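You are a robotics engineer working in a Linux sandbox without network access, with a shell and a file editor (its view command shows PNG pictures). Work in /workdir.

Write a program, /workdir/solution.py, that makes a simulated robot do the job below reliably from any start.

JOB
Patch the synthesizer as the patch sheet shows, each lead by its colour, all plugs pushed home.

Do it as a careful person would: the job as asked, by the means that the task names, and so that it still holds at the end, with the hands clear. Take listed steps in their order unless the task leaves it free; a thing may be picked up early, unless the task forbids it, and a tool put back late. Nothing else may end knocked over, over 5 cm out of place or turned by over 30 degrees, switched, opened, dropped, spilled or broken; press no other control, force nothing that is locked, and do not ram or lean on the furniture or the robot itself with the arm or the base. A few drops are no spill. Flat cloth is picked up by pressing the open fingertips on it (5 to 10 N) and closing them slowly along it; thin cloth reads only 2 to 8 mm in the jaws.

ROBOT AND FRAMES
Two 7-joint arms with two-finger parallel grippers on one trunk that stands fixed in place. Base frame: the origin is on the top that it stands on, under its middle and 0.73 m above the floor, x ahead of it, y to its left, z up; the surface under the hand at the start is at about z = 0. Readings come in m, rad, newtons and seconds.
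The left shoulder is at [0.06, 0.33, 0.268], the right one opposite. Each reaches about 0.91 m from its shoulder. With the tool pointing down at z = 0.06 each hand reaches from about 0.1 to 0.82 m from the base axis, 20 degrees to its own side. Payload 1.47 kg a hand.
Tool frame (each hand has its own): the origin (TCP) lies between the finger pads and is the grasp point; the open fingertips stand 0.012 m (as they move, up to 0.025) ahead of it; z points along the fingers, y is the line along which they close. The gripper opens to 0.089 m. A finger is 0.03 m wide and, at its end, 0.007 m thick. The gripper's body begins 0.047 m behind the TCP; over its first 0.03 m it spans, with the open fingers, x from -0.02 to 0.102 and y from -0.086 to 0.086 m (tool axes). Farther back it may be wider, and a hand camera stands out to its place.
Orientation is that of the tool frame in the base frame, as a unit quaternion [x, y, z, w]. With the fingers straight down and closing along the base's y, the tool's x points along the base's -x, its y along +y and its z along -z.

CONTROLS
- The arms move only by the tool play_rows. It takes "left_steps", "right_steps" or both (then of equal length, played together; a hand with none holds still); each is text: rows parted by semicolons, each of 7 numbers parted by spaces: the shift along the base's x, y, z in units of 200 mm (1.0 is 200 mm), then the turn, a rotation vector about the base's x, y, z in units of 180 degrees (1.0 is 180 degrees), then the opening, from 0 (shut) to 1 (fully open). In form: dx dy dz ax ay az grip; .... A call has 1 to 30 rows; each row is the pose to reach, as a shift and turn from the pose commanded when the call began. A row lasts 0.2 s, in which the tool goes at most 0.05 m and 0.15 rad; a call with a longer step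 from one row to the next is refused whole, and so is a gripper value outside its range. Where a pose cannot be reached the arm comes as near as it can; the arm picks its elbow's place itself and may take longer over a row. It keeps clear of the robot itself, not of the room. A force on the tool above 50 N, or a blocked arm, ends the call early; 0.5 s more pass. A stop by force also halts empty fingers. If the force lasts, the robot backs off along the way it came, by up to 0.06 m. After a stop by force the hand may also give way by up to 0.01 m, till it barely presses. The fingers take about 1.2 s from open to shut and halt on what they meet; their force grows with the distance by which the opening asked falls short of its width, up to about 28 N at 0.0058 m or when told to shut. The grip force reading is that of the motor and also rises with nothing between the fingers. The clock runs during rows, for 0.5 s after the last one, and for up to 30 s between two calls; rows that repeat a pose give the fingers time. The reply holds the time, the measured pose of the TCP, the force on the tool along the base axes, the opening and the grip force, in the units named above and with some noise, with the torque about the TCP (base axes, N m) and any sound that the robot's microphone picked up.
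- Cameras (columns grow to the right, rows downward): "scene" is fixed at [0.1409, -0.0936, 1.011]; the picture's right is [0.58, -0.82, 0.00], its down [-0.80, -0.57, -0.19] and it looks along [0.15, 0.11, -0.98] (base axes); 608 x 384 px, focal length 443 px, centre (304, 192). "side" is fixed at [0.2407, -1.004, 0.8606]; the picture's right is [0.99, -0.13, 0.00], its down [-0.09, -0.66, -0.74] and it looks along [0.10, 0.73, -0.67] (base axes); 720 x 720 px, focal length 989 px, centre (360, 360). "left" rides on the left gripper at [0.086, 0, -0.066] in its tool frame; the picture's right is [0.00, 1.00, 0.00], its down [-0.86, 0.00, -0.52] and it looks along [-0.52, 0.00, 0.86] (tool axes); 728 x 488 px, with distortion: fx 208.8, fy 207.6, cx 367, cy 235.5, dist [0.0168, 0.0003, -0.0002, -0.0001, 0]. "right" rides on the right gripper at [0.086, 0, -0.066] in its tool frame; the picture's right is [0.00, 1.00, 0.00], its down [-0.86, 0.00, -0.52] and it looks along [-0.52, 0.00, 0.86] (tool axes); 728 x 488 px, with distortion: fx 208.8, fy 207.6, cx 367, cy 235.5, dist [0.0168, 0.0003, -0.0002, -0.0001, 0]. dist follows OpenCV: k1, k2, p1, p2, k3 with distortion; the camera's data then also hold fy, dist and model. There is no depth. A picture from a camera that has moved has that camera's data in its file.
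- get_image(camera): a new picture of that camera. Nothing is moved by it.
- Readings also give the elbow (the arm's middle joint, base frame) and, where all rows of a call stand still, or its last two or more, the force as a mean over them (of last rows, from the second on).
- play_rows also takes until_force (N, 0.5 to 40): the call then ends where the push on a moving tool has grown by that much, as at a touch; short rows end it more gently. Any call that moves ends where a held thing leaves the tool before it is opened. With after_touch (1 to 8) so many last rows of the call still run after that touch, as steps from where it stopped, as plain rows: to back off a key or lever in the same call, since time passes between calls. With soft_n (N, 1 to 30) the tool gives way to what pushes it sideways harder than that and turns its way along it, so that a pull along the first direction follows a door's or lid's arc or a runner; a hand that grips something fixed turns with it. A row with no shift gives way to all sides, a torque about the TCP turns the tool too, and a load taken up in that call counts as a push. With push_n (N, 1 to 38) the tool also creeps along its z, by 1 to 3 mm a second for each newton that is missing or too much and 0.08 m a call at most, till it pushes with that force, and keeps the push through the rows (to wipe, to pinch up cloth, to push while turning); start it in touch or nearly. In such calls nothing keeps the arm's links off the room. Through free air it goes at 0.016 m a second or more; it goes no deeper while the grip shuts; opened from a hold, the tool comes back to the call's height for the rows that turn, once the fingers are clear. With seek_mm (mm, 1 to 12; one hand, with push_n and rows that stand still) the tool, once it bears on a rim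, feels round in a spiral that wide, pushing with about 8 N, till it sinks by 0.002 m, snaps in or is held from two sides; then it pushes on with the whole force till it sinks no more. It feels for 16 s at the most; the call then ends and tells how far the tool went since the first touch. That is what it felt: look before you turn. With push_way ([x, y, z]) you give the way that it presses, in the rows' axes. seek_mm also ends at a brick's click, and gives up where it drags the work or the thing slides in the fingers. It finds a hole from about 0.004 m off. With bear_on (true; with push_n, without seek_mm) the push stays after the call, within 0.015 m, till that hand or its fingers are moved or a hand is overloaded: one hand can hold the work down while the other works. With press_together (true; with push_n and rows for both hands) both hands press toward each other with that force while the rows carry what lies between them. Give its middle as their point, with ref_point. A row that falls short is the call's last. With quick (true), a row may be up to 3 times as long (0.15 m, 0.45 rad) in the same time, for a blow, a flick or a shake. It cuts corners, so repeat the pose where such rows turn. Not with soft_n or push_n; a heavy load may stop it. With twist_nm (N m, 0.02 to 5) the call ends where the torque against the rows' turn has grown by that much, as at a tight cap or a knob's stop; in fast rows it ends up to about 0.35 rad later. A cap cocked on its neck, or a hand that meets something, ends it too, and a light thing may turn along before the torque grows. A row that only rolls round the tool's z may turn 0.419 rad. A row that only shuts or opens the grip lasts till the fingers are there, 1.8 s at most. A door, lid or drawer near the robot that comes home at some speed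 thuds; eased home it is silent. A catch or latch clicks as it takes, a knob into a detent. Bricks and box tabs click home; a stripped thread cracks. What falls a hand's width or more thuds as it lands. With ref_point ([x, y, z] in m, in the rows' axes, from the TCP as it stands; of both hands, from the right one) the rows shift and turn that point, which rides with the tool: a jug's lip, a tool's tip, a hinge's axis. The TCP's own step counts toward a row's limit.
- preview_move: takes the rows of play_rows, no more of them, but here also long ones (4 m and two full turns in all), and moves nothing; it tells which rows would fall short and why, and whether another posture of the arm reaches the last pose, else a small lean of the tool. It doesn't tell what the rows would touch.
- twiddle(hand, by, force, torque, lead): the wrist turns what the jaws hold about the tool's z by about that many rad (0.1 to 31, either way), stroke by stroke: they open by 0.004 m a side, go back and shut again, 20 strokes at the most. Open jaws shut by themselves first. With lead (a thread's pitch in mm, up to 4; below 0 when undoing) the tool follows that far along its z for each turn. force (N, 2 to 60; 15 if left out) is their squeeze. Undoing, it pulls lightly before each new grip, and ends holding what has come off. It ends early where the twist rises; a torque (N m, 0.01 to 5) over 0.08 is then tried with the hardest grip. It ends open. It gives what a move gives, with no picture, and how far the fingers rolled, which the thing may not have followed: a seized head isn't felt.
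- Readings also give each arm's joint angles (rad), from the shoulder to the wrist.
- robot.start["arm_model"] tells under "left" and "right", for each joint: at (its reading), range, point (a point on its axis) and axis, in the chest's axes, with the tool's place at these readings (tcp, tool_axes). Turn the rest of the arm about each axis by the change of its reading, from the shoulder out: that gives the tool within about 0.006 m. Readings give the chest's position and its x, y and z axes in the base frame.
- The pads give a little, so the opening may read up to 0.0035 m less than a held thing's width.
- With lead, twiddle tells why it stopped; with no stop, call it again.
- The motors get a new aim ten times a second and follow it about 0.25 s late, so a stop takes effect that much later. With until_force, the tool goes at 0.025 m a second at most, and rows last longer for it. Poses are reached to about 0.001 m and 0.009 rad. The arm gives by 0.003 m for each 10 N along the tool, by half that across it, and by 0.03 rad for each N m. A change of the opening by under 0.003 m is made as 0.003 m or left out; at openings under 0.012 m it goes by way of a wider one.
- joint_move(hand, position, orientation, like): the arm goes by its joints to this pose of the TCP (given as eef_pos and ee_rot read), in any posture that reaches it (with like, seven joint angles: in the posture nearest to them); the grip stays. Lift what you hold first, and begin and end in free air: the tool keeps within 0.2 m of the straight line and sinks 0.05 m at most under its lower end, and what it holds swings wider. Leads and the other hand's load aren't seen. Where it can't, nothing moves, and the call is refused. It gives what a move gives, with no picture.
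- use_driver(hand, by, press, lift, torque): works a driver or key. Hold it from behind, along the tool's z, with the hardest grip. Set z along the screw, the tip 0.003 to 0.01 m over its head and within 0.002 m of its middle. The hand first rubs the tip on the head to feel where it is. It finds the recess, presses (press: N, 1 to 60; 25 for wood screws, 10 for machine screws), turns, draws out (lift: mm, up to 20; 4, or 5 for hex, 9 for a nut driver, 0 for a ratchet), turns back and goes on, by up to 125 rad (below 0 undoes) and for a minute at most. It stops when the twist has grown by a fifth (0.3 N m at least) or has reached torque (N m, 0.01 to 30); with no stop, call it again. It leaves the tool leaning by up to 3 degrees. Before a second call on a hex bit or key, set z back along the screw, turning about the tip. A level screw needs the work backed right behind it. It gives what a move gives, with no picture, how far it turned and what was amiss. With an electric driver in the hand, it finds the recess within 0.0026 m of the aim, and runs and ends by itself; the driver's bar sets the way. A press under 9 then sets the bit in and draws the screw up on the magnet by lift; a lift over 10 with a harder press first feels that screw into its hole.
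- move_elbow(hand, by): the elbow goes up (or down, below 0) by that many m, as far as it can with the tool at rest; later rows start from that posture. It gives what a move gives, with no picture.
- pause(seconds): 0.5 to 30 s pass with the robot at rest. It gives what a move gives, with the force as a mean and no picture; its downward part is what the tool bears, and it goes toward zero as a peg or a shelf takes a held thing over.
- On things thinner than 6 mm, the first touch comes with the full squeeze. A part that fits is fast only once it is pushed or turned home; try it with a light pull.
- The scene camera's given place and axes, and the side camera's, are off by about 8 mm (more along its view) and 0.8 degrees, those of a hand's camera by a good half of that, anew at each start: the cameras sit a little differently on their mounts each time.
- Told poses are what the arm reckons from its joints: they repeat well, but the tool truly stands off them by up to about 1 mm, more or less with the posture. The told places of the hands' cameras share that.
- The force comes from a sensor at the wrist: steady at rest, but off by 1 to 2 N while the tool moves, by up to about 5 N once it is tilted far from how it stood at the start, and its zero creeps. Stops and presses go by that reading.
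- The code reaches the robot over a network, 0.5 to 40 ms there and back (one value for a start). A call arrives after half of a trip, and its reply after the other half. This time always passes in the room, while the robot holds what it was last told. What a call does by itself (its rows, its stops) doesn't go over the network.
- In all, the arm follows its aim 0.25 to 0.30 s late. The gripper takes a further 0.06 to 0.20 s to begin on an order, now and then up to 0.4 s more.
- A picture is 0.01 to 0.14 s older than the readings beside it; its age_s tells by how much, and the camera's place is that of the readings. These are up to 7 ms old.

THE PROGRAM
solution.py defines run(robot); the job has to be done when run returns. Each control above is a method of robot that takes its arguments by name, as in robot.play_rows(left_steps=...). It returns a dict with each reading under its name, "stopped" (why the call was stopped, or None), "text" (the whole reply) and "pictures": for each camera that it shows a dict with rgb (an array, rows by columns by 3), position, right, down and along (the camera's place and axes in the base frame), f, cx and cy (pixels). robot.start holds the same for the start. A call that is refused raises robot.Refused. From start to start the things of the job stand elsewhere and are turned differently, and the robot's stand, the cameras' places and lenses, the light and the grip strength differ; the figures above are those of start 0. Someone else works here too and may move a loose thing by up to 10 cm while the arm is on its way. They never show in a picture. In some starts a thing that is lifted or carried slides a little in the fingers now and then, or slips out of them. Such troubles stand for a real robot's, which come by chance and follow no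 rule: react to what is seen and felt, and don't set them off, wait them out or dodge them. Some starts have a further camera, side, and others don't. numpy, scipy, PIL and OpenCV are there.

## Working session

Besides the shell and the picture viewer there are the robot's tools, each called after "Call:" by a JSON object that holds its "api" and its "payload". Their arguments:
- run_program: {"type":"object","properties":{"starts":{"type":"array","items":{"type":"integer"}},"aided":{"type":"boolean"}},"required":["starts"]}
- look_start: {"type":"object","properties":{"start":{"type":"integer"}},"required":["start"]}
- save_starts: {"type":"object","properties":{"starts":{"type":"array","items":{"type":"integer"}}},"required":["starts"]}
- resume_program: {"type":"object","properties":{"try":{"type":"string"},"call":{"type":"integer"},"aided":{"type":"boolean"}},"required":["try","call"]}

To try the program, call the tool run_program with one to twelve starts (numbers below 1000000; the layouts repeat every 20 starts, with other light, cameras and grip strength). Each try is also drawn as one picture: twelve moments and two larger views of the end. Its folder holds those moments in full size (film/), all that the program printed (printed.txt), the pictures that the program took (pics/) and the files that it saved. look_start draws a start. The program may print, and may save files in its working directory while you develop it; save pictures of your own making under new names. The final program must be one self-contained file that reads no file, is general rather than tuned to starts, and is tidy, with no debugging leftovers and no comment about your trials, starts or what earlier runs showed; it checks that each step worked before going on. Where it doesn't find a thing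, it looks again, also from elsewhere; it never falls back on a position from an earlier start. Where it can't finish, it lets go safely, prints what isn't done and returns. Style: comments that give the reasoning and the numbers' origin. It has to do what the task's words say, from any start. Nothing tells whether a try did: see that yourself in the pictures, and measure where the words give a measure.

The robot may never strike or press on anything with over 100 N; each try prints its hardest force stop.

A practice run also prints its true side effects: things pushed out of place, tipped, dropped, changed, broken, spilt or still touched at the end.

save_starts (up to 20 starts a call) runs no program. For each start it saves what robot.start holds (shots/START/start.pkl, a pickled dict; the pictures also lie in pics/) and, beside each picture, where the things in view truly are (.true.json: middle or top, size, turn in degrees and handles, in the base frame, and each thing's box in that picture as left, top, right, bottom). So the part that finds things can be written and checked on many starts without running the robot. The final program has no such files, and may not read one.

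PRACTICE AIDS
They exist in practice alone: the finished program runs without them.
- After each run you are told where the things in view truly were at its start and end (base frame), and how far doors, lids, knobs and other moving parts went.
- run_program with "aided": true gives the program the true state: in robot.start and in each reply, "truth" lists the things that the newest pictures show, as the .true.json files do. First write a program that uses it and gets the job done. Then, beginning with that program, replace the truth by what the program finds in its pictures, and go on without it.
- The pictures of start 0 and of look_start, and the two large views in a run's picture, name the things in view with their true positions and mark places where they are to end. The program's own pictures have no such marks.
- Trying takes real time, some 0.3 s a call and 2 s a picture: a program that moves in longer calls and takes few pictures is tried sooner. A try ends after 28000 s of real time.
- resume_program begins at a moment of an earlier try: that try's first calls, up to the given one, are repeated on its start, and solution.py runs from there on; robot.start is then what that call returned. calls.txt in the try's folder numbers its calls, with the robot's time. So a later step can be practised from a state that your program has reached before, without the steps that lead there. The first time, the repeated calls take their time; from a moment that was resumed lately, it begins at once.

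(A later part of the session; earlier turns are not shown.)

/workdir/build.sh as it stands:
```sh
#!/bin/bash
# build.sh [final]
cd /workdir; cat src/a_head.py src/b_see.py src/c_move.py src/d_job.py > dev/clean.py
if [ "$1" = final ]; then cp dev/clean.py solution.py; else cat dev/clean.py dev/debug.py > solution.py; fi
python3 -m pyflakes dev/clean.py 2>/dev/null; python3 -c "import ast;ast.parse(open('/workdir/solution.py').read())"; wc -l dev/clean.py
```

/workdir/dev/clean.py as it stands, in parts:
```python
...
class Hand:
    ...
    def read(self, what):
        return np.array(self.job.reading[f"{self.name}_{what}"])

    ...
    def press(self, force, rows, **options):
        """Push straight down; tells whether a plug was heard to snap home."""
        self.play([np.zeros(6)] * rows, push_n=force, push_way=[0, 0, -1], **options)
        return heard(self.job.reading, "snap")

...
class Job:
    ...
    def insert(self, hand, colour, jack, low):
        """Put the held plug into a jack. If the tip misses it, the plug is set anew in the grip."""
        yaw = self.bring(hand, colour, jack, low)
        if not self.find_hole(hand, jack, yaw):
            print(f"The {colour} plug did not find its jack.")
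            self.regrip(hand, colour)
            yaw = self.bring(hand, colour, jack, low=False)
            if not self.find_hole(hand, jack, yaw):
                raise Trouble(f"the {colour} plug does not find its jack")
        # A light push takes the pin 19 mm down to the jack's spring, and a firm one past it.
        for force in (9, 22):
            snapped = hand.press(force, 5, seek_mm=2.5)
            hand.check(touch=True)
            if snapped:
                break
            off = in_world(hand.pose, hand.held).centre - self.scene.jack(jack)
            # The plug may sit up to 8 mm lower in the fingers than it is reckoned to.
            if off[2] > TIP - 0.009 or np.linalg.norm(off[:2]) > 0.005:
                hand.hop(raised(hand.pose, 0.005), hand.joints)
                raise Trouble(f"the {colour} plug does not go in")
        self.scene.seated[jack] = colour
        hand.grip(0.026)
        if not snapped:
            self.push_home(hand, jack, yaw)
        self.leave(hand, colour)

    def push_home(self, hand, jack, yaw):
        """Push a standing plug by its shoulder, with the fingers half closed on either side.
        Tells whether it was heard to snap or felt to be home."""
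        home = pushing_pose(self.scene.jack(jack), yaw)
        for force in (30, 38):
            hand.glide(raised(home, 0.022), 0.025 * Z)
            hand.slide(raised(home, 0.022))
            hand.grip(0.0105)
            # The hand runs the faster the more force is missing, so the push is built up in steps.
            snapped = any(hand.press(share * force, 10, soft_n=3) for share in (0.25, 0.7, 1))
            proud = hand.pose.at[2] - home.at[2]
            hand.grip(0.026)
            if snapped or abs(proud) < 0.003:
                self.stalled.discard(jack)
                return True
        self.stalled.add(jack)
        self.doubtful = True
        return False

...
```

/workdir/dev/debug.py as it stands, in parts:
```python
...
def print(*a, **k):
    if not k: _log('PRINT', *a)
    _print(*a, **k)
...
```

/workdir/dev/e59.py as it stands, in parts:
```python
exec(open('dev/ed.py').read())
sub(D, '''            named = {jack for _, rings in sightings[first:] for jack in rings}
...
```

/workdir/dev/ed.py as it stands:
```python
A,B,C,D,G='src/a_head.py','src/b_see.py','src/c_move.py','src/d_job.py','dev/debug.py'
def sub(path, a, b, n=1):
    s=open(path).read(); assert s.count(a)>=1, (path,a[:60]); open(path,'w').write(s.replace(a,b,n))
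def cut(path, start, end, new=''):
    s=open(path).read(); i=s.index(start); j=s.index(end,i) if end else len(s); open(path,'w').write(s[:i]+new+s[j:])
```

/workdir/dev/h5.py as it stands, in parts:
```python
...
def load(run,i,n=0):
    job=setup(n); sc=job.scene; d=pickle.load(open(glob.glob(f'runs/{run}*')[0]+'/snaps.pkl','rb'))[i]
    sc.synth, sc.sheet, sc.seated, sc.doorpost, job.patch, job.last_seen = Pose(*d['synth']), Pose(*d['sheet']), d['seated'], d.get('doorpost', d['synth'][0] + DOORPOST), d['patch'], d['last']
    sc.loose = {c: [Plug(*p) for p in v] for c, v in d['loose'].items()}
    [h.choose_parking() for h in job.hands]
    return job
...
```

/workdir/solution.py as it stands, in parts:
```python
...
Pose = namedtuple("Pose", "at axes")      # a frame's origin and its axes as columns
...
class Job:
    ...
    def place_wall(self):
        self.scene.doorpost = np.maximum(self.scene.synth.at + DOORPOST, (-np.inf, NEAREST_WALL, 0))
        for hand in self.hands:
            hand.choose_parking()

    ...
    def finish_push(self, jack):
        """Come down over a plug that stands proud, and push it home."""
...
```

Call:
{"api": "resume_program", "payload": {"try": "046_start561", "call": 549}}

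```text
start 561: the program ran to its end; ended at 1105 s after 0 calls; force stops 0; side effects: none; picture: runs/051_start561/film.png
truly, at the start (base frame, m): yellow synthesizer lead middle [0.414, -0.188, 0.013]; yellow synthesizer plug middle [0.274, -0.166, 0.017], turned -90.0 degrees; yellow synthesizer plug middle [0.274, -0.21, 0.017], turned -90.0 degrees; green synthesizer lead middle [0.414, 0.337, 0.013]; green synthesizer plug middle [0.273, 0.359, 0.017], turned -90.0 degrees; green synthesizer plug middle [0.273, 0.315, 0.017], turned -90.0 degrees; red synthesizer lead middle [0.414, -0.283, 0.013]; red synthesizer plug middle [0.274, -0.261, 0.017], turned -90.0 degrees; red synthesizer plug middle [0.274, -0.305, 0.017], turned -90.0 degrees; blue synthesizer lead middle [0.414, 0.242, 0.013]; blue synthesizer plug middle [0.273, 0.264, 0.017], turned -90.0 degrees; blue synthesizer plug middle [0.273, 0.22, 0.017], turned -90.0 degrees; desktop synthesizer middle [0.369, 0.027, 0.045], turned -90.0 degrees; synthesizer kit board middle [0.369, 0.027, 0.005], turned -90.0 degrees; patch sheet middle [0.644, 0.012, 0.133], turned -90.0 degrees
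truly, at the end (base frame, m): yellow synthesizer lead middle [0.392, -0.134, 0.108]; yellow synthesizer plug middle [0.272, -0.153, 0.017], turned -151.0 degrees; yellow synthesizer plug middle [0.31, -0.098, 0.078], turned -125.0 degrees; green synthesizer lead middle [0.402, -0.044, 0.119]; green synthesizer plug middle [0.365, -0.098, 0.076], turned -145.0 degrees; green synthesizer plug middle [0.31, 0.002, 0.076], turned -36.0 degrees; red synthesizer lead middle [0.391, 0.096, 0.109]; red synthesizer plug middle [0.365, 0.002, 0.076], turned -79.0 degrees; red synthesizer plug middle [0.31, 0.152, 0.076], turned 8.0 degrees; blue synthesizer lead middle [0.396, 0.105, 0.11]; blue synthesizer plug middle [0.31, 0.052, 0.076], turned -71.0 degrees; blue synthesizer plug middle [0.365, 0.152, 0.076], turned 68.0 degrees; desktop synthesizer middle [0.37, 0.027, 0.045], turned -90.0 degrees; synthesizer kit board middle [0.37, 0.027, 0.005], turned -90.0 degrees; patch sheet middle [0.644, 0.012, 0.133], turned -90.0 degrees
```

```bash
cd /workdir && ./build.sh && cat > dev/x561.py <<'EOF'
import pickle,sys
d=pickle.load(open('runs/046_start561/snaps.pkl','rb'))
s=d[7]; print(s['seated'])
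open('solution.py','a').write('''
def _resumed(robot):
    job = Job(robot); d = _pickle.loads(%r); sc = job.scene
    sc.synth, sc.sheet, sc.seated, job.patch, job.last_seen = Pose(*d['synth']), Pose(*d['sheet']), d['seated'], d['patch'], d['last']
    for h, (m, g) in zip(job.hands, d['cams']): h.camera.mount, h.camera.gains = m, g
    job.place_wall()
    job.finish_push(('IN', 5))
''' % pickle.dumps(s))
EOF
python3 dev/x561.py
```

```text
2222 dev/clean.py
{('OUT', 3): 'red', ('IN', 0): 'red', ('IN', 3): 'green', ('OUT', 5): 'green', ('IN', 2): 'blue', ('OUT', 0): 'blue', ('IN', 5): 'yellow'}
```

Call:
{"api": "resume_program", "payload": {"try": "046_start561", "call": 549}}

```text
start 561: the program ran to its end; ended at 1151 s after 25 calls; force stops 0; side effects: none; picture: runs/052_start561/film.png
truly, at the start (base frame, m): yellow synthesizer lead middle [0.414, -0.188, 0.013]; yellow synthesizer plug middle [0.274, -0.166, 0.017], turned -90.0 degrees; yellow synthesizer plug middle [0.274, -0.21, 0.017], turned -90.0 degrees; green synthesizer lead middle [0.414, 0.337, 0.013]; green synthesizer plug middle [0.273, 0.359, 0.017], turned -90.0 degrees; green synthesizer plug middle [0.273, 0.315, 0.017], turned -90.0 degrees; red synthesizer lead middle [0.414, -0.283, 0.013]; red synthesizer plug middle [0.274, -0.261, 0.017], turned -90.0 degrees; red synthesizer plug middle [0.274, -0.305, 0.017], turned -90.0 degrees; blue synthesizer lead middle [0.414, 0.242, 0.013]; blue synthesizer plug middle [0.273, 0.264, 0.017], turned -90.0 degrees; blue synthesizer plug middle [0.273, 0.22, 0.017], turned -90.0 degrees; desktop synthesizer middle [0.369, 0.027, 0.045], turned -90.0 degrees; synthesizer kit board middle [0.369, 0.027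, 0.005], turned -90.0 degrees; patch sheet middle [0.644, 0.012, 0.133], turned -90.0 degrees
truly, at the end (base frame, m): yellow synthesizer lead middle [0.393, -0.135, 0.107]; yellow synthesizer plug middle [0.272, -0.153, 0.017], turned -146.0 degrees; yellow synthesizer plug middle [0.31, -0.098, 0.076], turned -125.0 degrees; green synthesizer lead middle [0.402, -0.044, 0.119]; green synthesizer plug middle [0.365, -0.098, 0.076], turned -145.0 degrees; green synthesizer plug middle [0.31, 0.002, 0.076], turned -36.0 degrees; red synthesizer lead middle [0.391, 0.096, 0.109]; red synthesizer plug middle [0.365, 0.002, 0.076], turned -79.0 degrees; red synthesizer plug middle [0.31, 0.152, 0.076], turned 8.0 degrees; blue synthesizer lead middle [0.396, 0.105, 0.11]; blue synthesizer plug middle [0.31, 0.052, 0.076], turned -71.0 degrees; blue synthesizer plug middle [0.365, 0.152, 0.076], turned 68.0 degrees; desktop synthesizer middle [0.37, 0.027, 0.045], turned -90.0 degrees; synthesizer kit board middle [0.37, 0.027, 0.005], turned -90.0 degrees; patch sheet middle [0.644, 0.012, 0.133], turned -90.0 degrees
```

```bash
cd /workdir && cut -c1-200 runs/052_start561/log.txt | tail -22
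```

```text
[   6]     joint r #8 t1121 [0.4492, -0.1486, 0.4005] q [ 0.42 -0.46  0.01  2.13  0.01  1.08 -0.54] dq0.01 F [0.0, -0.2, 0.2] w 0.036  
[   7]     joint r #9 t1123 [0.3536, -0.1054, 0.3345] q [ 0.63 -0.47  0.02  2.22  0.01  1.27  0.35] dq0.02 F [-0.4, -0.3, 0.6] w 0.036  
[   7]     joint r #10 t1124 [0.3091, -0.0985, 0.3103] q [ 0.72 -0.48  0.03  2.26  0.01  1.36  0.74] dq0.03 F [-0.1, -0.1, 0.6] w 0.036  
[   8]     joint r #11 t1125 [0.3093, -0.0987, 0.1788] q [ 0.7  -0.38  0.05  2.57  0.02  0.96  0.73] dq0.05 F [-0.1, 0.2, 1.2] w 0.036  
[   8]     joint r #12 t1126 [0.3096, -0.0982, 0.1572] q [ 0.7  -0.35  0.05  2.6   0.02  0.88  0.73] dq0.05 F [-0.1, -0.2, 0.6] w 0.036  
[   8] push_home ('IN', 5)
[   8]     joint r #13 t1127 [0.3097, -0.0982, 0.1487] q [ 0.7  -0.33  0.05  2.62  0.02  0.85  0.73] dq0.05 F [-0.1, 0.0, 0.6] w 0.036  
[   9]     play_ r #14 t1128 [0.309, -0.0982, 0.1489] q [ 0.7  -0.33  0.05  2.61  0.03  0.86  0.73]  F [-0.1, -0.1, 0.7] w 0.036  
[  10]     play_ r #15 t1129 [0.3089, -0.0982, 0.1489] q [ 0.7  -0.33  0.05  2.61  0.03  0.86  0.73]  F [0.0, -0.1, 0.7] w 0.0109  
[  14]     play_ r #16 t1132 [0.31, -0.0977, 0.1297] q [ 0.69 -0.28  0.05  2.64  0.03  0.78  0.73]  F [-1.1, -1.3, 8.6] w 0.0109  
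[  18]     play_ r #17 t1134 [0.3103, -0.0972, 0.1282] q [ 0.69 -0.28  0.06  2.64  0.02  0.78  0.73]  F [-2.1, -1.9, 19.7] w 0.0096  
[  21]     play_ r #18 t1137 [0.31, -0.0975, 0.1281] q [ 0.69 -0.29  0.06  2.65  0.02  0.77  0.73]  F [-2.2, -1.9, 30.2] w 0.0096  
[  24]     play_ r #19 t1139 [0.3094, -0.0977, 0.1282] q [ 0.69 -0.29  0.06  2.65  0.02  0.77  0.73]  F [-0.1, -0.2, 0.6] w 0.0257  
[  24] leave yellow
[  24]     joint r #20 t1140 [0.3095, -0.0978, 0.1361] q [ 0.69 -0.31  0.06  2.64  0.03  0.8   0.73] dq0.03 F [0.0, -0.1, 0.7] w 0.0257  
[  25]     play_ r #21 t1141 [0.3096, -0.0978, 0.1361] q [ 0.69 -0.31  0.06  2.64  0.03  0.8   0.73]  F [0.0, -0.2, 0.8] w 0.0357  
[  25]     view 0 right [ 0.399 -0.098  0.212]
[  26]     play_ r #22 t1143 [0.2746, -0.0982, 0.148] q [ 0.72 -0.43  0.1   2.7   0.06  0.86  0.78]  F [0.0, -0.2, 0.6] w 0.0357 3 
[  28]     play_ r #23 t1148 [0.274, -0.0984, 0.2414] q [ 0.74 -0.56  0.08  2.51  0.04  1.17  0.78]  F [-0.1, -0.3, 0.5] w 0.0357 3 
[  30]     play_ r #24 t1151 [0.275, -0.0981, 0.3104] q [ 0.73 -0.57  0.08  2.33  0.04  1.38  0.78]  F [-0.1, -0.2, 0.5] w 0.0357 3 
[  30]      TRUTH []
[  30] END
```

```bash
cd /workdir && cat > dev/e60.py <<'EOF'
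exec(open('dev/ed.py').read())
sub(D, '''            if snapped:
                break
            off =''', '''            if snapped:
                hand.press(15, 6)  # the feeling ends at the snap, up to 2 mm short of the bottom
                break
            off =''')
sub(D, "snapped = any(hand.press(share * force, 10, soft_n=3) for share in (0.25, 0.7, 1))",
       "snaps = [hand.press(share * force, 10, soft_n=3) for share in (0.25, 0.7, 1)]")
sub(D, "if snapped or abs(proud) < 0.003:", "if any(snaps) or abs(proud) < 0.003:")
EOF
python3 dev/e60.py; ./build.sh; awk 'length>110' dev/clean.py; python3 - <<'EOF'
import re
s=open('/workdir/dev/clean.py').read()
print(len(s))
EOF
```

```text
2223 dev/clean.py
116056
```

Call:
{"api": "run_program", "payload": {"starts": [565,576,680,681,682,683,686,687,690,691,694,699]}}

```text
start 565: the program ran to its end; ended at 1666 s after 852 calls; force stops 0; side effects: none; picture: runs/053_start565/film.png
truly, at the start (base frame, m): yellow synthesizer lead middle [0.364, -0.188, 0.013]; yellow synthesizer plug middle [0.224, -0.166, 0.017], turned -90.0 degrees; yellow synthesizer plug middle [0.224, -0.21, 0.017], turned -90.0 degrees; green synthesizer lead middle [0.364, 0.337, 0.013]; green synthesizer plug middle [0.223, 0.359, 0.017], turned -90.0 degrees; green synthesizer plug middle [0.223, 0.315, 0.017], turned -90.0 degrees; red synthesizer lead middle [0.364, -0.283, 0.013]; red synthesizer plug middle [0.224, -0.261, 0.017], turned -90.0 degrees; red synthesizer plug middle [0.224, -0.305, 0.017], turned -90.0 degrees; blue synthesizer lead middle [0.364, 0.242, 0.013]; blue synthesizer plug middle [0.223, 0.264, 0.017], turned -90.0 degrees; blue synthesizer plug middle [0.223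, 0.22, 0.017], turned -90.0 degrees; desktop synthesizer middle [0.319, 0.027, 0.045], turned -90.0 degrees; patch sheet middle [0.593, 0.039, 0.133], turned -90.0 degrees; synthesizer kit board middle [0.319, 0.027, 0.005], turned -90.0 degrees
truly, at the end (base frame, m): yellow synthesizer lead middle [0.247, 0.03, 0.172]; yellow synthesizer plug middle [0.315, 0.102, 0.076], turned -123.0 degrees; yellow synthesizer plug middle [0.26, -0.098, 0.076], turned -119.0 degrees; green synthesizer lead middle [0.354, -0.047, 0.118]; green synthesizer plug middle [0.315, -0.098, 0.076], turned -151.0 degrees; green synthesizer plug middle [0.26, 0.002, 0.076], turned -28.0 degrees; red synthesizer lead middle [0.342, 0.109, 0.131]; red synthesizer plug middle [0.315, 0.002, 0.076], turned -81.0 degrees; red synthesizer plug middle [0.26, 0.152, 0.076], turned 29.0 degrees; blue synthesizer lead middle [0.245, 0.141, 0.181]; blue synthesizer plug middle [0.315, 0.152, 0.076], turned 72.0 degrees; blue synthesizer plug middle [0.259, 0.052, 0.076], turned 145.0 degrees
Trouble: the plug slipped out of the grip.
All four leads are patched.

start 576: the program ran to its end; ended at 1474 s after 761 calls; force stops 0; side effects: none; picture: runs/053_start576/film.png
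truly, at the start (base frame, m): yellow synthesizer lead middle [0.414, -0.238, 0.013]; yellow synthesizer plug middle [0.274, -0.216, 0.017], turned -90.0 degrees; yellow synthesizer plug middle [0.274, -0.26, 0.017], turned -90.0 degrees; green synthesizer lead middle [0.414, 0.287, 0.013]; green synthesizer plug middle [0.273, 0.309, 0.017], turned -90.0 degrees; green synthesizer plug middle [0.273, 0.265, 0.017], turned -90.0 degrees; red synthesizer lead middle [0.414, -0.333, 0.013]; red synthesizer plug middle [0.274, -0.311, 0.017], turned -90.0 degrees; red synthesizer plug middle [0.274, -0.355, 0.017], turned -90.0 degrees; blue synthesizer lead middle [0.414, 0.192, 0.013]; blue synthesizer plug middle [0.273, 0.214, 0.017], turned -90.0 degrees; blue synthesizer plug middle [0.273, 0.17, 0.017], turned -90.0 degrees; desktop synthesizer middle [0.37, -0.023, 0.045], turned -90.0 degrees; synthesizer kit board middle [0.37, -0.023, 0.005], turned -90.0 degrees; patch sheet middle [0.645, -0.023, 0.133], turned -90.0 degrees
truly, at the end (base frame, m): yellow synthesizer lead middle [0.381, -0.058, 0.131]; yellow synthesizer plug middle [0.365, 0.052, 0.076], turned 98.0 degrees; yellow synthesizer plug middle [0.31, -0.148, 0.076], turned -122.0 degrees; green synthesizer lead middle [0.401, -0.118, 0.119]; green synthesizer plug middle [0.365, -0.148, 0.076], turned -145.0 degrees; green synthesizer plug middle [0.31, -0.048, 0.076], turned -35.0 degrees; red synthesizer lead middle [0.397, 0.044, 0.109]; red synthesizer plug middle [0.365, -0.048, 0.076], turned -95.0 degrees; red synthesizer plug middle [0.31, 0.102, 0.076], turned 20.0 degrees; blue synthesizer lead middle [0.404, 0.044, 0.107]; blue synthesizer plug middle [0.31, 0.002, 0.076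], turned -96.0 degrees; blue synthesizer plug middle [0.365, 0.102, 0.076], turned 7.0 degrees
The left hand is held back on its way up.
The left hand is held back on its way up.
All four leads are patched.

start 680: the program ran to its end; ended at 1467 s after 749 calls; force stops 0; side effects: none; picture: runs/053_start680/film.png
truly, at the start (base frame, m): yellow synthesizer lead middle [0.414, -0.238, 0.013]; yellow synthesizer plug middle [0.274, -0.216, 0.017], turned -90.0 degrees; yellow synthesizer plug middle [0.274, -0.26, 0.017], turned -90.0 degrees; green synthesizer lead middle [0.414, 0.287, 0.013]; green synthesizer plug middle [0.273, 0.309, 0.017], turned -90.0 degrees; green synthesizer plug middle [0.273, 0.265, 0.017], turned -90.0 degrees; red synthesizer lead middle [0.414, -0.333, 0.013]; red synthesizer plug middle [0.274, -0.311, 0.017], turned -90.0 degrees; red synthesizer plug middle [0.274, -0.355, 0.017], turned -90.0 degrees; blue synthesizer lead middle [0.414, 0.192, 0.013]; blue synthesizer plug middle [0.273, 0.214, 0.017], turned -90.0 degrees; blue synthesizer plug middle [0.273, 0.17, 0.017], turned -90.0 degrees; desktop synthesizer middle [0.37, -0.023, 0.045], turned -90.0 degrees; synthesizer kit board middle [0.37, -0.023, 0.005], turned -90.0 degrees; patch sheet middle [0.65, -0.045, 0.133], turned -91.0 degrees
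truly, at the end (base frame, m): yellow synthesizer lead middle [0.39, -0.061, 0.149]; yellow synthesizer plug middle [0.365, 0.052, 0.076], turned 120.0 degrees; yellow synthesizer plug middle [0.31, -0.148, 0.076], turned -120.0 degrees; green synthesizer lead middle [0.404, -0.102, 0.119]; green synthesizer plug middle [0.365, -0.148, 0.076], turned -134.0 degrees; green synthesizer plug middle [0.31, -0.048, 0.076], turned -36.0 degrees; red synthesizer lead middle [0.392, 0.031, 0.149]; red synthesizer plug middle [0.365, -0.048, 0.076], turned -94.0 degrees; red synthesizer plug middle [0.31, 0.102, 0.076], turned 13.0 degrees; blue synthesizer lead middle [0.405, 0.038, 0.143]; blue synthesizer plug middle [0.31, 0.002, 0.076], turned -97.0 degrees; blue synthesizer plug middle [0.365, 0.103, 0.076], turned -14.0 degrees
Trouble: the plug slipped out of the grip.
Laying the yellow plug down: the left arm finds no way for the plug.
The left hand is held back on its way up.
All four leads are patched.

start 681: the program ran to its end; ended at 1624 s after 827 calls; force stops 0; side effects: none; picture: runs/053_start681/film.png
truly, at the start (base frame, m): yellow synthesizer lead middle [0.414, -0.188, 0.013]; yellow synthesizer plug middle [0.274, -0.166, 0.017], turned -90.0 degrees; yellow synthesizer plug middle [0.274, -0.21, 0.017], turned -90.0 degrees; green synthesizer lead middle [0.414, 0.337, 0.013]; green synthesizer plug middle [0.273, 0.359, 0.017], turned -90.0 degrees; green synthesizer plug middle [0.273, 0.315, 0.017], turned -90.0 degrees; red synthesizer lead middle [0.414, -0.283, 0.013]; red synthesizer plug middle [0.274, -0.261, 0.017], turned -90.0 degrees; red synthesizer plug middle [0.274, -0.305, 0.017], turned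 -90.0 degrees; blue synthesizer lead middle [0.414, 0.242, 0.013]; blue synthesizer plug middle [0.273, 0.264, 0.017], turned -90.0 degrees; blue synthesizer plug middle [0.273, 0.22, 0.017], turned -90.0 degrees; desktop synthesizer middle [0.369, 0.027, 0.045], turned -90.0 degrees; synthesizer kit board middle [0.369, 0.027, 0.005], turned -90.0 degrees; patch sheet middle [0.644, 0.012, 0.133], turned -90.0 degrees
truly, at the end (base frame, m): yellow synthesizer lead middle [0.381, 0.005, 0.131]; yellow synthesizer plug middle [0.365, 0.102, 0.076], turned -109.0 degrees; yellow synthesizer plug middle [0.31, -0.098, 0.076], turned -114.0 degrees; green synthesizer lead middle [0.401, -0.032, 0.141]; green synthesizer plug middle [0.365, -0.098, 0.076], turned -176.0 degrees; green synthesizer plug middle [0.31, 0.002, 0.076], turned -66.0 degrees; red synthesizer lead middle [0.327, 0.048, 0.13]; red synthesizer plug middle [0.365, 0.002, 0.076], turned -86.0 degrees; red synthesizer plug middle [0.31, 0.152, 0.076], turned 149.0 degrees; blue synthesizer lead middle [0.394, 0.061, 0.117]; blue synthesizer plug middle [0.31, 0.052, 0.076], turned -69.0 degrees; blue synthesizer plug middle [0.365, 0.152, 0.076], turned -11.0 degrees
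The left hand is held back on its way up.
All four leads are patched.

start 682: the program ran to its end; ended at 1675 s after 861 calls; force stops 0; side effects: none; picture: runs/053_start682/film.png
truly, at the start (base frame, m): yellow synthesizer lead middle [0.414, -0.296, 0.013]; yellow synthesizer plug middle [0.273, -0.274, 0.017], turned -90.0 degrees; yellow synthesizer plug middle [0.274, -0.318, 0.017], turned -90.0 degrees; green synthesizer lead middle [0.41, 0.229, 0.013]; green synthesizer plug middle [0.269, 0.251, 0.017], turned -90.0 degrees; green synthesizer plug middle [0.27, 0.207, 0.017], turned -90.0 degrees; red synthesizer lead middle [0.415, -0.39, 0.013]; red synthesizer plug middle [0.274, -0.369, 0.017], turned -90.0 degrees; red synthesizer plug middle [0.274, -0.413, 0.017], turned -90.0 degrees; blue synthesizer lead middle [0.411, 0.135, 0.013]; blue synthesizer plug middle [0.27, 0.156, 0.017], turned -90.0 degrees; blue synthesizer plug middle [0.27, 0.112, 0.017], turned -90.0 degrees; desktop synthesizer middle [0.368, -0.081, 0.045], turned -90.0 degrees; synthesizer kit board middle [0.368, -0.081, 0.005], turned -90.0 degrees; patch sheet middle [0.649, -0.054, 0.133], turned -90.0 degrees
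truly, at the end (base frame, m): yellow synthesizer lead middle [0.39, -0.112, 0.151]; yellow synthesizer plug middle [0.362, -0.006, 0.076], turned -115.0 degrees; yellow synthesizer plug middle [0.309, -0.206, 0.076], turned -153.0 degrees; green synthesizer lead middle [0.365, -0.128, 0.203]; green synthesizer plug middle [0.364, -0.205, 0.076], turned 23.0 degrees; green synthesizer plug middle [0.308, -0.106, 0.076], turned -116.0 degrees; red synthesizer lead middle [0.378, -0.006, 0.115]; red synthesizer plug middle [0.363, -0.105, 0.076], turned 84.0 degrees; red synthesizer plug middle [0.307, 0.044, 0.076], turned 42.0 degrees; blue synthesizer lead middle [0.391, -0.042, 0.121]; blue synthesizer plug middle [0.362, 0.044, 0.076], turned -154.0 degrees; blue synthesizer plug middle [0.308, -0.056, 0.076], turned -50.0 degrees
All four leads are patched.

start 683: the program ran to its end; ended at 1760 s after 898 calls; force stops 0; side effects: none; picture: runs/053_start683/film.png
truly, at the start (base frame, m): yellow synthesizer lead middle [0.415, -0.181, 0.013]; yellow synthesizer plug middle [0.274, -0.159, 0.017], turned -90.0 degrees; yellow synthesizer plug middle [0.274, -0.203, 0.017], turned -90.0 degrees; green synthesizer lead middle [0.415, 0.344, 0.013]; green synthesizer plug middle [0.274, 0.366, 0.017], turned -90.0 degrees; green synthesizer plug middle [0.274, 0.322, 0.017], turned -90.0 degrees; red synthesizer lead middle [0.415, -0.276, 0.013]; red synthesizer plug middle [0.274, -0.254, 0.017], turned -90.0 degrees; red synthesizer plug middle [0.274, -0.298, 0.017], turned -90.0 degrees; blue synthesizer lead middle [0.415, 0.249, 0.013]; blue synthesizer plug middle [0.274, 0.271, 0.017], turned -90.0 degrees; blue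 synthesizer plug middle [0.274, 0.227, 0.017], turned -90.0 degrees; desktop synthesizer middle [0.37, 0.034, 0.045], turned -90.0 degrees; synthesizer kit board middle [0.37, 0.034, 0.005], turned -90.0 degrees; patch sheet middle [0.645, 0.027, 0.133], turned -90.0 degrees
truly, at the end (base frame, m): yellow synthesizer lead middle [0.294, 0.028, 0.171]; yellow synthesizer plug middle [0.366, 0.109, 0.076], turned -85.0 degrees; yellow synthesizer plug middle [0.311, -0.091, 0.076], turned -111.0 degrees; green synthesizer lead middle [0.385, -0.061, 0.113]; green synthesizer plug middle [0.311, 0.009, 0.076], turned -151.0 degrees; green synthesizer plug middle [0.366, -0.091, 0.076], turned 45.0 degrees; red synthesizer lead middle [0.393, 0.106, 0.107]; red synthesizer plug middle [0.366, 0.009, 0.076], turned -83.0 degrees; red synthesizer plug middle [0.311, 0.159, 0.076], turned 9.0 degrees; blue synthesizer lead middle [0.409, 0.085, 0.152]; blue synthesizer plug middle [0.366, 0.159, 0.076], turned -147.0 degrees; blue synthesizer plug middle [0.311, 0.059, 0.076], turned -99.0 degrees
Trouble: the left hand did not close on the plug.
All four leads are patched.

start 686: the program ran to its end; ended at 1600 s after 810 calls; force stops 0; side effects: none; picture: runs/053_start686/film.png
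truly, at the start (base frame, m): yellow synthesizer lead middle [0.412, -0.227, 0.013]; yellow synthesizer plug middle [0.272, -0.205, 0.017], turned -90.0 degrees; yellow synthesizer plug middle [0.272, -0.249, 0.017], turned -90.0 degrees; green synthesizer lead middle [0.409, 0.298, 0.013]; green synthesizer plug middle [0.268, 0.32, 0.017], turned -90.0 degrees; green synthesizer plug middle [0.268, 0.276, 0.017], turned -90.0 degrees; red synthesizer lead middle [0.413, -0.321, 0.013]; red synthesizer plug middle [0.272, -0.3, 0.017], turned -90.0 degrees; red synthesizer plug middle [0.273, -0.344, 0.017], turned -90.0 degrees; blue synthesizer lead middle [0.409, 0.204, 0.013]; blue synthesizer plug middle [0.269, 0.225, 0.017], turned -90.0 degrees; blue synthesizer plug middle [0.269, 0.181, 0.017], turned -90.0 degrees; desktop synthesizer middle [0.366, -0.012, 0.045], turned -90.0 degrees; patch sheet middle [0.645, -0.023, 0.133], turned -90.0 degrees; synthesizer kit board middle [0.366, -0.012, 0.005], turned -90.0 degrees
truly, at the end (base frame, m): yellow synthesizer lead middle [0.358, -0.05, 0.156]; yellow synthesizer plug middle [0.361, 0.063, 0.076], turned 111.0 degrees; yellow synthesizer plug middle [0.307, -0.137, 0.076], turned -119.0 degrees; green synthesizer lead middle [0.391, -0.074, 0.166]; green synthesizer plug middle [0.362, -0.136, 0.076], turned -143.0 degrees; green synthesizer plug middle [0.307, -0.037, 0.076], turned -38.0 degrees; red synthesizer lead middle [0.374, 0.056, 0.103]; red synthesizer plug middle [0.362, -0.037, 0.076], turned -85.0 degrees; red synthesizer plug middle [0.306, 0.113, 0.076], turned 16.0 degrees; blue synthesizer lead middle [0.377, 0.064, 0.102]; blue synthesizer plug middle [0.306, 0.013,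 0.076], turned -90.0 degrees; blue synthesizer plug middle [0.361, 0.114, 0.076], turned -11.0 degrees
All four leads are patched.

start 687: the program ran to its end; ended at 1680 s after 860 calls; force stops 0; side effects: none; picture: runs/053_start687/film.png
truly, at the start (base frame, m): yellow synthesizer lead middle [0.408, -0.218, 0.013]; yellow synthesizer plug middle [0.267, -0.203, 0.017], turned -87.0 degrees; yellow synthesizer plug middle [0.269, -0.247, 0.017], turned -87.0 degrees; green synthesizer lead middle [0.382, 0.306, 0.013]; green synthesizer plug middle [0.241, 0.322, 0.017], turned -87.0 degrees; green synthesizer plug middle [0.243, 0.278, 0.017], turned -87.0 degrees; red synthesizer lead middle [0.413, -0.312, 0.013]; red synthesizer plug middle [0.271, -0.298, 0.017], turned -87.0 degrees; red synthesizer plug middle [0.273, -0.342, 0.017], turned -87.0 degrees; blue synthesizer lead middle [0.387, 0.212, 0.013]; blue synthesizer plug middle [0.245, 0.227, 0.017], turned -87.0 degrees; blue synthesizer plug middle [0.248, 0.183, 0.017], turned -87.0 degrees; desktop synthesizer middle [0.353, -0.005, 0.045], turned -87.0 degrees; synthesizer kit board middle [0.353, -0.005, 0.005], turned -87.0 degrees; patch sheet middle [0.645, -0.012, 0.133], turned -90.0 degrees
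truly, at the end (base frame, m): yellow synthesizer lead middle [0.358, -0.013, 0.137]; yellow synthesizer plug middle [0.345, 0.07, 0.076], turned -108.0 degrees; yellow synthesizer plug middle [0.3, -0.133, 0.076], turned -120.0 degrees; green synthesizer lead middle [0.378, -0.043, 0.138]; green synthesizer plug middle [0.354, -0.13, 0.076], turned -139.0 degrees; green synthesizer plug middle [0.295, -0.033, 0.076], turned -36.0 degrees; red synthesizer lead middle [0.375, 0.067, 0.114]; red synthesizer plug middle [0.349, -0.03, 0.076], turned -76.0 degrees; red synthesizer plug middle [0.287, 0.117, 0.076], turned 13.0 degrees; blue synthesizer lead middle [0.381, 0.047, 0.114]; blue synthesizer plug middle [0.292, 0.017, 0.076], turned -58.0 degrees; blue synthesizer plug middle [0.342, 0.119, 0.076], turned 1.0 degrees
Trouble: the right arm finds no way for the plug.
Laying the blue plug down: the right arm finds no way for the plug.
All four leads are patched.

start 690: the program ran to its end; ended at 1882 s after 976 calls; force stops 0; side effects: none; picture: runs/053_start690/film.png
truly, at the start (base frame, m): yellow synthesizer lead middle [0.364, -0.238, 0.013]; yellow synthesizer plug middle [0.224, -0.216, 0.017], turned -90.0 degrees; yellow synthesizer plug middle [0.224, -0.26, 0.017], turned -90.0 degrees; green synthesizer lead middle [0.364, 0.287, 0.013]; green synthesizer plug middle [0.224, 0.309, 0.017], turned -90.0 degrees; green synthesizer plug middle [0.224, 0.265, 0.017], turned -90.0 degrees; red synthesizer lead middle [0.364, -0.333, 0.013]; red synthesizer plug middle [0.224, -0.311, 0.017], turned -90.0 degrees; red synthesizer plug middle [0.224, -0.355, 0.017], turned -90.0 degrees; blue synthesizer lead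 middle [0.364, 0.192, 0.013]; blue synthesizer plug middle [0.224, 0.214, 0.017], turned -90.0 degrees; blue synthesizer plug middle [0.224, 0.17, 0.017], turned -90.0 degrees; patch sheet middle [0.595, -0.023, 0.133], turned -90.0 degrees; desktop synthesizer middle [0.319, -0.023, 0.045], turned -90.0 degrees; synthesizer kit board middle [0.319, -0.023, 0.005], turned -90.0 degrees
truly, at the end (base frame, m): yellow synthesizer lead middle [0.235, -0.019, 0.155]; yellow synthesizer plug middle [0.315, 0.052, 0.076], turned -124.0 degrees; yellow synthesizer plug middle [0.26, -0.148, 0.076], turned -141.0 degrees; green synthesizer lead middle [0.354, -0.094, 0.119]; green synthesizer plug middle [0.315, -0.148, 0.076], turned -135.0 degrees; green synthesizer plug middle [0.26, -0.048, 0.076], turned -25.0 degrees; red synthesizer lead middle [0.335, 0.05, 0.17]; red synthesizer plug middle [0.315, -0.047, 0.076], turned -92.0 degrees; red synthesizer plug middle [0.26, 0.102, 0.076], turned 24.0 degrees; blue synthesizer lead middle [0.314, 0.009, 0.113]; blue synthesizer plug middle [0.315, 0.102, 0.076], turned 92.0 degrees; blue synthesizer plug middle [0.26, 0.002, 0.076], turned -91.0 degrees
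Trouble: the left arm finds no way for the plug.
Laying the yellow plug down: the left arm finds no way for the plug.
All four leads are patched.

start 691: the program ran to its end; ended at 1476 s after 762 calls; force stops 0; side effects: none; picture: runs/053_start691/film.png
truly, at the start (base frame, m): yellow synthesizer lead middle [0.414, -0.188, 0.013]; yellow synthesizer plug middle [0.274, -0.166, 0.017], turned -90.0 degrees; yellow synthesizer plug middle [0.274, -0.21, 0.017], turned -90.0 degrees; green synthesizer lead middle [0.414, 0.337, 0.013]; green synthesizer plug middle [0.273, 0.359, 0.017], turned -90.0 degrees; green synthesizer plug middle [0.273, 0.315, 0.017], turned -90.0 degrees; red synthesizer lead middle [0.414, -0.283, 0.013]; red synthesizer plug middle [0.274, -0.261, 0.017], turned -90.0 degrees; red synthesizer plug middle [0.274, -0.305, 0.017], turned -90.0 degrees; blue synthesizer lead middle [0.414, 0.242, 0.013]; blue synthesizer plug middle [0.273, 0.264, 0.017], turned -90.0 degrees; blue synthesizer plug middle [0.273, 0.22, 0.017], turned -90.0 degrees; desktop synthesizer middle [0.369, 0.027, 0.045], turned -90.0 degrees; synthesizer kit board middle [0.369, 0.027, 0.005], turned -90.0 degrees; patch sheet middle [0.645, 0.027, 0.133], turned -90.0 degrees
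truly, at the end (base frame, m): yellow synthesizer lead middle [0.357, 0.017, 0.143]; yellow synthesizer plug middle [0.365, 0.102, 0.076], turned -106.0 degrees; yellow synthesizer plug middle [0.31, -0.098, 0.076], turned -111.0 degrees; green synthesizer lead middle [0.401, -0.04, 0.117]; green synthesizer plug middle [0.365, -0.098, 0.076], turned -156.0 degrees; green synthesizer plug middle [0.31, 0.002, 0.076], turned -66.0 degrees; red synthesizer lead middle [0.391, 0.102, 0.13]; red synthesizer plug middle [0.365, 0.002, 0.076], turned -82.0 degrees; red synthesizer plug middle [0.31, 0.152, 0.076], turned 2.0 degrees; blue synthesizer lead middle [0.401, 0.068, 0.124]; blue synthesizer plug middle [0.31, 0.052, 0.076], turned -86.0 degrees; blue synthesizer plug middle [0.365, 0.152, 0.076], turned -16.0 degrees
All four leads are patched.

start 694: the program ran to its end; ended at 1477 s after 774 calls; force stops 0; side effects: none; picture: runs/053_start694/film.png
truly, at the start (base frame, m): yellow synthesizer lead middle [0.414, -0.188, 0.013]; yellow synthesizer plug middle [0.274, -0.166, 0.017], turned -90.0 degrees; yellow synthesizer plug middle [0.274, -0.21, 0.017], turned -90.0 degrees; green synthesizer lead middle [0.414, 0.337, 0.013]; green synthesizer plug middle [0.273, 0.359, 0.017], turned -90.0 degrees; green synthesizer plug middle [0.273, 0.315, 0.017], turned -90.0 degrees; red synthesizer lead middle [0.414, -0.283, 0.013]; red synthesizer plug middle [0.274, -0.261, 0.017], turned -90.0 degrees; red synthesizer plug middle [0.274, -0.305, 0.017], turned -90.0 degrees; blue synthesizer lead middle [0.414, 0.242, 0.013]; blue synthesizer plug middle [0.273, 0.264, 0.017], turned -90.0 degrees; blue synthesizer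 plug middle [0.273, 0.22, 0.017], turned -90.0 degrees; desktop synthesizer middle [0.369, 0.027, 0.045], turned -90.0 degrees; synthesizer kit board middle [0.369, 0.027, 0.005], turned -90.0 degrees; patch sheet middle [0.645, 0.027, 0.133], turned -90.0 degrees
truly, at the end (base frame, m): yellow synthesizer lead middle [0.315, -0.002, 0.187]; yellow synthesizer plug middle [0.365, 0.102, 0.076], turned 63.0 degrees; yellow synthesizer plug middle [0.31, -0.098, 0.076], turned -112.0 degrees; green synthesizer lead middle [0.401, -0.04, 0.117]; green synthesizer plug middle [0.365, -0.098, 0.076], turned -156.0 degrees; green synthesizer plug middle [0.31, 0.002, 0.076], turned -66.0 degrees; red synthesizer lead middle [0.393, 0.091, 0.116]; red synthesizer plug middle [0.365, 0.002, 0.076], turned -82.0 degrees; red synthesizer plug middle [0.31, 0.152, 0.076], turned 12.0 degrees; blue synthesizer lead middle [0.399, 0.104, 0.107]; blue synthesizer plug middle [0.31, 0.052, 0.076], turned -67.0 degrees; blue synthesizer plug middle [0.365, 0.153, 0.076], turned -2.0 degrees
A cord has tugged at the hand.
A cord has tugged at the hand.
All four leads are patched.

start 699: the program ran to its end; ended at 1542 s after 794 calls; force stops 0; side effects: none; picture: runs/053_start699/film.png
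truly, at the start (base frame, m): yellow synthesizer lead middle [0.414, -0.238, 0.013]; yellow synthesizer plug middle [0.274, -0.216, 0.017], turned -90.0 degrees; yellow synthesizer plug middle [0.274, -0.26, 0.017], turned -90.0 degrees; green synthesizer lead middle [0.414, 0.287, 0.013]; green synthesizer plug middle [0.273, 0.309, 0.017], turned -90.0 degrees; green synthesizer plug middle [0.273, 0.265, 0.017], turned -90.0 degrees; red synthesizer lead middle [0.414, -0.333, 0.013]; red synthesizer plug middle [0.274, -0.311, 0.017], turned -90.0 degrees; red synthesizer plug middle [0.274, -0.355, 0.017], turned -90.0 degrees; blue synthesizer lead middle [0.414, 0.192, 0.013]; blue synthesizer plug middle [0.273, 0.214, 0.017], turned -90.0 degrees; blue synthesizer plug middle [0.273, 0.17, 0.017], turned -90.0 degrees; desktop synthesizer middle [0.37, -0.023, 0.045], turned -90.0 degrees; synthesizer kit board middle [0.37, -0.023, 0.005], turned -90.0 degrees; patch sheet middle [0.645, -0.023, 0.133], turned -90.0 degrees
truly, at the end (base frame, m): yellow synthesizer lead middle [0.382, -0.061, 0.169]; yellow synthesizer plug middle [0.365, 0.052, 0.076], turned 88.0 degrees; yellow synthesizer plug middle [0.31, -0.148, 0.076], turned -123.0 degrees; green synthesizer lead middle [0.387, -0.081, 0.171]; green synthesizer plug middle [0.365, -0.148, 0.076], turned -142.0 degrees; green synthesizer plug middle [0.31, -0.048, 0.076], turned -36.0 degrees; red synthesizer lead middle [0.398, 0.046, 0.143]; red synthesizer plug middle [0.365, -0.048, 0.076], turned -95.0 degrees; red synthesizer plug middle [0.31, 0.103, 0.076], turned 13.0 degrees; blue synthesizer lead middle [0.403, 0.027, 0.145]; blue synthesizer plug middle [0.31, 0.002, 0.076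], turned -95.0 degrees; blue synthesizer plug middle [0.365, 0.103, 0.076], turned -17.0 degrees
The right hand is held back on its way up.
The right hand is held back on its way up.
All four leads are patched.
```

```bash
cd /workdir; cp -r src dev/old14; for r in 565 680 683 687 690; do ./sm 053_start$r | cut -c1-220; done; grep -c "finds no way for the plug" runs/04[26]*/printed.txt runs/038*/printed.txt | grep -v ":0"
```

```text
== 053_start565
0@101 red d-r OUT3 s x push_home snap 
1@237 red g-r regrip IN0 s ssnap 
2@422 green d-l IN3 s ssnap 
3@547 green g-l regrip OUT5 s ssnap 
4@725 blue d-l OUT0 s x push_home snap 
5@888 blue g-r draw_out 
6@965 blue g-r regrip IN2 s ssnap 
7@1159 yellow d-r IN5 s ssnap 
8@1285 yellow g-l  t1331 the held thing left the tool  t1331 the held thing left the tool "Trouble: the plug slipped out of the grip." 
9@1345 yellow g-l draw_out 
10@1432 yellow g-l regrip OUT1 s ssnap inspect "All four leads are patched." END 
== 053_start680
0@101 red d-r OUT3 s x push_home snap 
1@222 red g-r regrip IN0 s s push_home snap 
2@399 green d-l IN3 s ssnap 
3@530 green g-l regrip OUT5 s ssnap 
4@726 blue d-l IN2 s ssnap 
5@855 blue g-r regrip OUT0 s x push_home snap 
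6@1044 yellow d-r IN5 s ssnap 
7@1149 yellow g-l draw_out  t1212 the held thing left the tool "Trouble: the plug slipped out of the grip." lay_down "Laying the yellow plug down: the left arm finds no way for the plug." 
8@1227 yellow g-l regrip OUT1 s ssnap "The left hand is held back on its way up." inspect "All four leads are patched." END 
== 053_start683
0@90 red d-r OUT3 s x push_home snap 
1@216 red g-r regrip IN0 s ssnap 
2@401 green d-l IN3 s x push_home snap 
3@558 green g-l  t620 the held thing left the tool "Trouble: the left hand did not close on the plug." 
4@634 green g-l regrip OUT5 s ssnap 
5@835 blue g-r draw_out 
6@924 blue g-r draw_out 
7@1010 blue d-l IN2 s ssnap 
8@1143 blue g-l regrip OUT0 s ssnap 
9@1324 yellow d-r IN5 s ssnap 
10@1441 yellow g-r draw_out 
11@1517 yellow g-r regrip OUT1 s x push_home snap inspect "All four leads are patched." END 
== 053_start687
0@85 red d-r OUT3 s x push_home snap 
1@211 red g-r regrip IN0 s ssnap 
2@394 green d-l IN3 s ssnap 
3@525 green g-l regrip OUT5 s ssnap 
4@722 blue d-l IN2 s ssnap 
5@879 blue g-r regrip "Trouble: the right arm finds no way for the plug." lay_down "Laying the blue plug down: the right arm finds no way for the plug." 
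6@969 blue g-r regrip OUT0 s x push_home snap 
7@1169 yellow d-r IN5 s ssnap 
8@1281 yellow g-l  t1325 the held thing left the tool draw_out 
9@1351 yellow g-l draw_out 
10@1448 yellow g-l regrip OUT1 s ssnap inspect "All four leads are patched." END 
== 053_start690
0@107 red d-r OUT3 s ssnap 
1@227 red g-r regrip IN0 s s push_home snap 
2@420 green d-l IN3 s ssnap 
3@557 green g-l regrip OUT5 s ssnap 
4@772 blue d-r OUT0 s x push_home snap 
5@934 blue g-r draw_out 
6@1016 blue g-l regrip IN2 s ssnap 
7@1211 yellow d-r IN5 s ssnap 
8@1347 yellow g-l draw_out 
9@1431 yellow g-l regrip "Trouble: the left arm finds no way for the plug." lay_down "Laying the yellow plug down: the left arm finds no way for the plug." 
10@1518 yellow g-l  t1600 the held thing left the tool draw_out 
11@1621 yellow g-l regrip OUT1 s s push_home snap inspect "All four leads are patched." END 
runs/042_start462/printed.txt:1
```

```bash
cd /workdir && ./sg 053_start687 5 . 190 | tail -22; ./sg 053_start690 9 . 190 | tail -20;  ./sg 053_start680 7 . 190 | tail -14
```

```text
play_ r #427 t946 [0.2254, 0.1594, 0.0349] q [ 0.99 0.48 0.26 2.01 -0.17 0.72 -1.64] F [-0.2, 0.2, 0.4] w 0.03 3 [r13 TOUCH']
play_ r #428 t947 [0.2253, 0.1592, 0.036] q [ 0.99 0.48 0.26 2.01 -0.17 0.72 -1.64] F [-0.1, 0.4, -0.2] w 0.03 
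play_ r #429 t948 [0.2253, 0.1611, 0.0368] q [ 0.99 0.48 0.26 2. -0.17 0.72 -1.64] F [0.5, 3.5, -0.1] w 0.0152 
play_ r #430 t950 [0.2257, 0.162, 0.0367] q [ 0.99 0.49 0.26 2. -0.17 0.73 -1.64] F [-0.1, 0.5, 1.1] w 0.0152 6 
<- take 12.1s c[0.2173 0.1624 0.0173] ax[-0.972 0.129 -0.198]
TRUTH []
regrip blue
play_ l #431 t951 [0.56, 0.3301, 0.5725] q [-0. -0.45 0. 1.95 0. 0.7 -2.3 ] F [-1.4, 0.0, -1.2] w 0.04 
<- regrip TROUBLE the right arm finds no way for the plug 
<- plug_in TROUBLE the right arm finds no way for the plug 
PRINT Trouble: the right arm finds no way for the plug.
let_go blue
let_go blue
lay_down blue
<- lay_down TROUBLE the right arm finds no way for the plug 
PRINT Laying the blue plug down: the right arm finds no way for the plug.
play_ r #432 t954 [0.2254, 0.1624, 0.0364] q [ 0.99 0.49 0.26 1.99 -0.17 0.73 -1.64] F [-0.4, 0.6, 0.7] w 0.0152 3 [r3 TOUCH']
play_ r #433 t955 [0.226, 0.1616, 0.0366] q [ 0.99 0.48 0.26 2. -0.17 0.73 -1.64] F [-0.1, 0.3, 0.0] w 0.0316 
play_ r #434 t960 [0.2255, 0.1623, 0.1358] q [ 0.95 0.31 0.32 1.93 -0.1 0.96 -1.68] F [0.0, 0.1, 0.0] w 0.0316 3 
play_ r #435 t965 [0.2263, 0.1612, 0.2368] q [ 0.92 0.2 0.35 1.77 -0.06 1.22 -1.71] F [0.0, 0.1, 0.0] w 0.0316 3 
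play_ r #436 t968 [0.2259, 0.1612, 0.3107] q [ 0.92 0.18 0.36 1.58 -0.05 1.43 -1.72] F [-0.3, 0.3, 0.1] w 0.0316 3 
joint r #437 t970 [0.226, 0.1612, 0.3109] q [ 1.18 0.18 0.07 1.58 -0. 1.43 -1.75] dq0.07 F [-0.3, 0.1, 0.1] w 0.0316 
play_ l #681 t1496 [0.3003, -0.2304, 0.039] q [ 1.24 0.76 0.04 1.5 -0.44 1.01 -1.34] F [0.0, -0.1, 1.1] w 0.0228 3 [r13 TOUCH']
play_ l #682 t1497 [0.3003, -0.2304, 0.039] q [ 1.24 0.76 0.04 1.5 -0.44 1.01 -1.34] F [0.0, -0.4, 0.5] w 0.0228 
play_ l #683 t1499 [0.3005, -0.2302, 0.0398] q [ 1.24 0.76 0.04 1.5 -0.44 1.01 -1.34] F [0.0, -0.3, 0.2] w 0.0151 
<- take 14.9s c[ 0.2899 -0.2312 0.0166] ax[-0.955 -0.274 -0.118]
TRUTH []
regrip yellow
play_ r #684 t1500 [0.5605, -0.3301, 0.5724] q [-0.01 -0.45 0.01 1.95 0. 0.7 -2.3 ] F [-0.4, 0.1, 1.1] w 0.04 
<- regrip TROUBLE the left arm finds no way for the plug 
<- plug_in TROUBLE the left arm finds no way for the plug 
PRINT Trouble: the left arm finds no way for the plug.
let_go yellow
let_go yellow
lay_down yellow
<- lay_down TROUBLE the left arm finds no way for the plug 
PRINT Laying the yellow plug down: the left arm finds no way for the plug.
play_ l #685 t1503 [0.3005, -0.2305, 0.0398] q [ 1.24 0.76 0.04 1.5 -0.44 1.01 -1.34] F [0.1, -0.4, 0.7] w 0.0151 3 [r3 TOUCH']
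play_ l #686 t1505 [0.3005, -0.2305, 0.0397] q [ 1.24 0.76 0.04 1.5 -0.44 1.01 -1.34] F [0.0, -0.4, 0.1] w 0.0307 
play_ l #687 t1509 [0.3048, -0.2212, 0.1319] q [ 1.22 0.6 0.07 1.49 -0.41 1.17 -1.4 ] F [0.1, -0.7, -0.1] w 0.0307 3 
play_ l #688 t1514 [0.3101, -0.209, 0.2237] q [ 1.2 0.49 0.09 1.41 -0.39 1.35 -1.48] F [0.0, -0.4, 0.2] w 0.0307 3 
play_ l #689 t1518 [0.3159, -0.1977, 0.3151] q [ 1.19 0.46 0.1 1.21 -0.38 1.57 -1.57] F [-0.1, -0.9, 0.2] w 0.0307 3 
play_ l #550 t1212 [0.2052, -0.2198, 0.0485] q [ 1.26 0.64 0.07 1.65 -0.07 0.98 -0.06] F [-0.3, -0.9, 0.5] w 0.0181 3 [r9 the held thing left the tool; the commanded pose is now the measured
<- draw_out TROUBLE the plug slipped out of the grip []
<- plug_in TROUBLE the plug slipped out of the grip 
PRINT Trouble: the plug slipped out of the grip.
let_go yellow
let_go yellow
lay_down yellow
<- lay_down TROUBLE the left arm finds no way for the plug 
PRINT Laying the yellow plug down: the left arm finds no way for the plug.
play_ l #551 t1214 [0.205, -0.2205, 0.0457] q [ 1.26 0.65 0.07 1.65 -0.07 0.97 -0.06] F [-0.4, -1.0, 1.2] w 0.0 3 [r4 TOUCH']
play_ l #552 t1215 [0.2053, -0.2207, 0.0464] q [ 1.26 0.65 0.07 1.65 -0.07 0.98 -0.06] F [-0.2, -1.1, 3.0] w 0.0159 
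play_ l #553 t1220 [0.2051, -0.2201, 0.1421] q [ 1.25 0.51 0.09 1.57 -0.06 1.19 -0.06] F [-0.4, -0.7, 0.2] w 0.0159 3 
play_ l #554 t1224 [0.2052, -0.2204, 0.2394] q [ 1.24 0.45 0.11 1.39 -0.06 1.44 -0.07] F [-0.3, -0.9, 0.2] w 0.0159 3 
play_ l #555 t1228 [0.2052, -0.2205, 0.3114] q [ 1.24 0.48 0.12 1.15 -0.06 1.66 -0.07] F [-0.1, -0.9, 0.8] w 0.0159 3 
```

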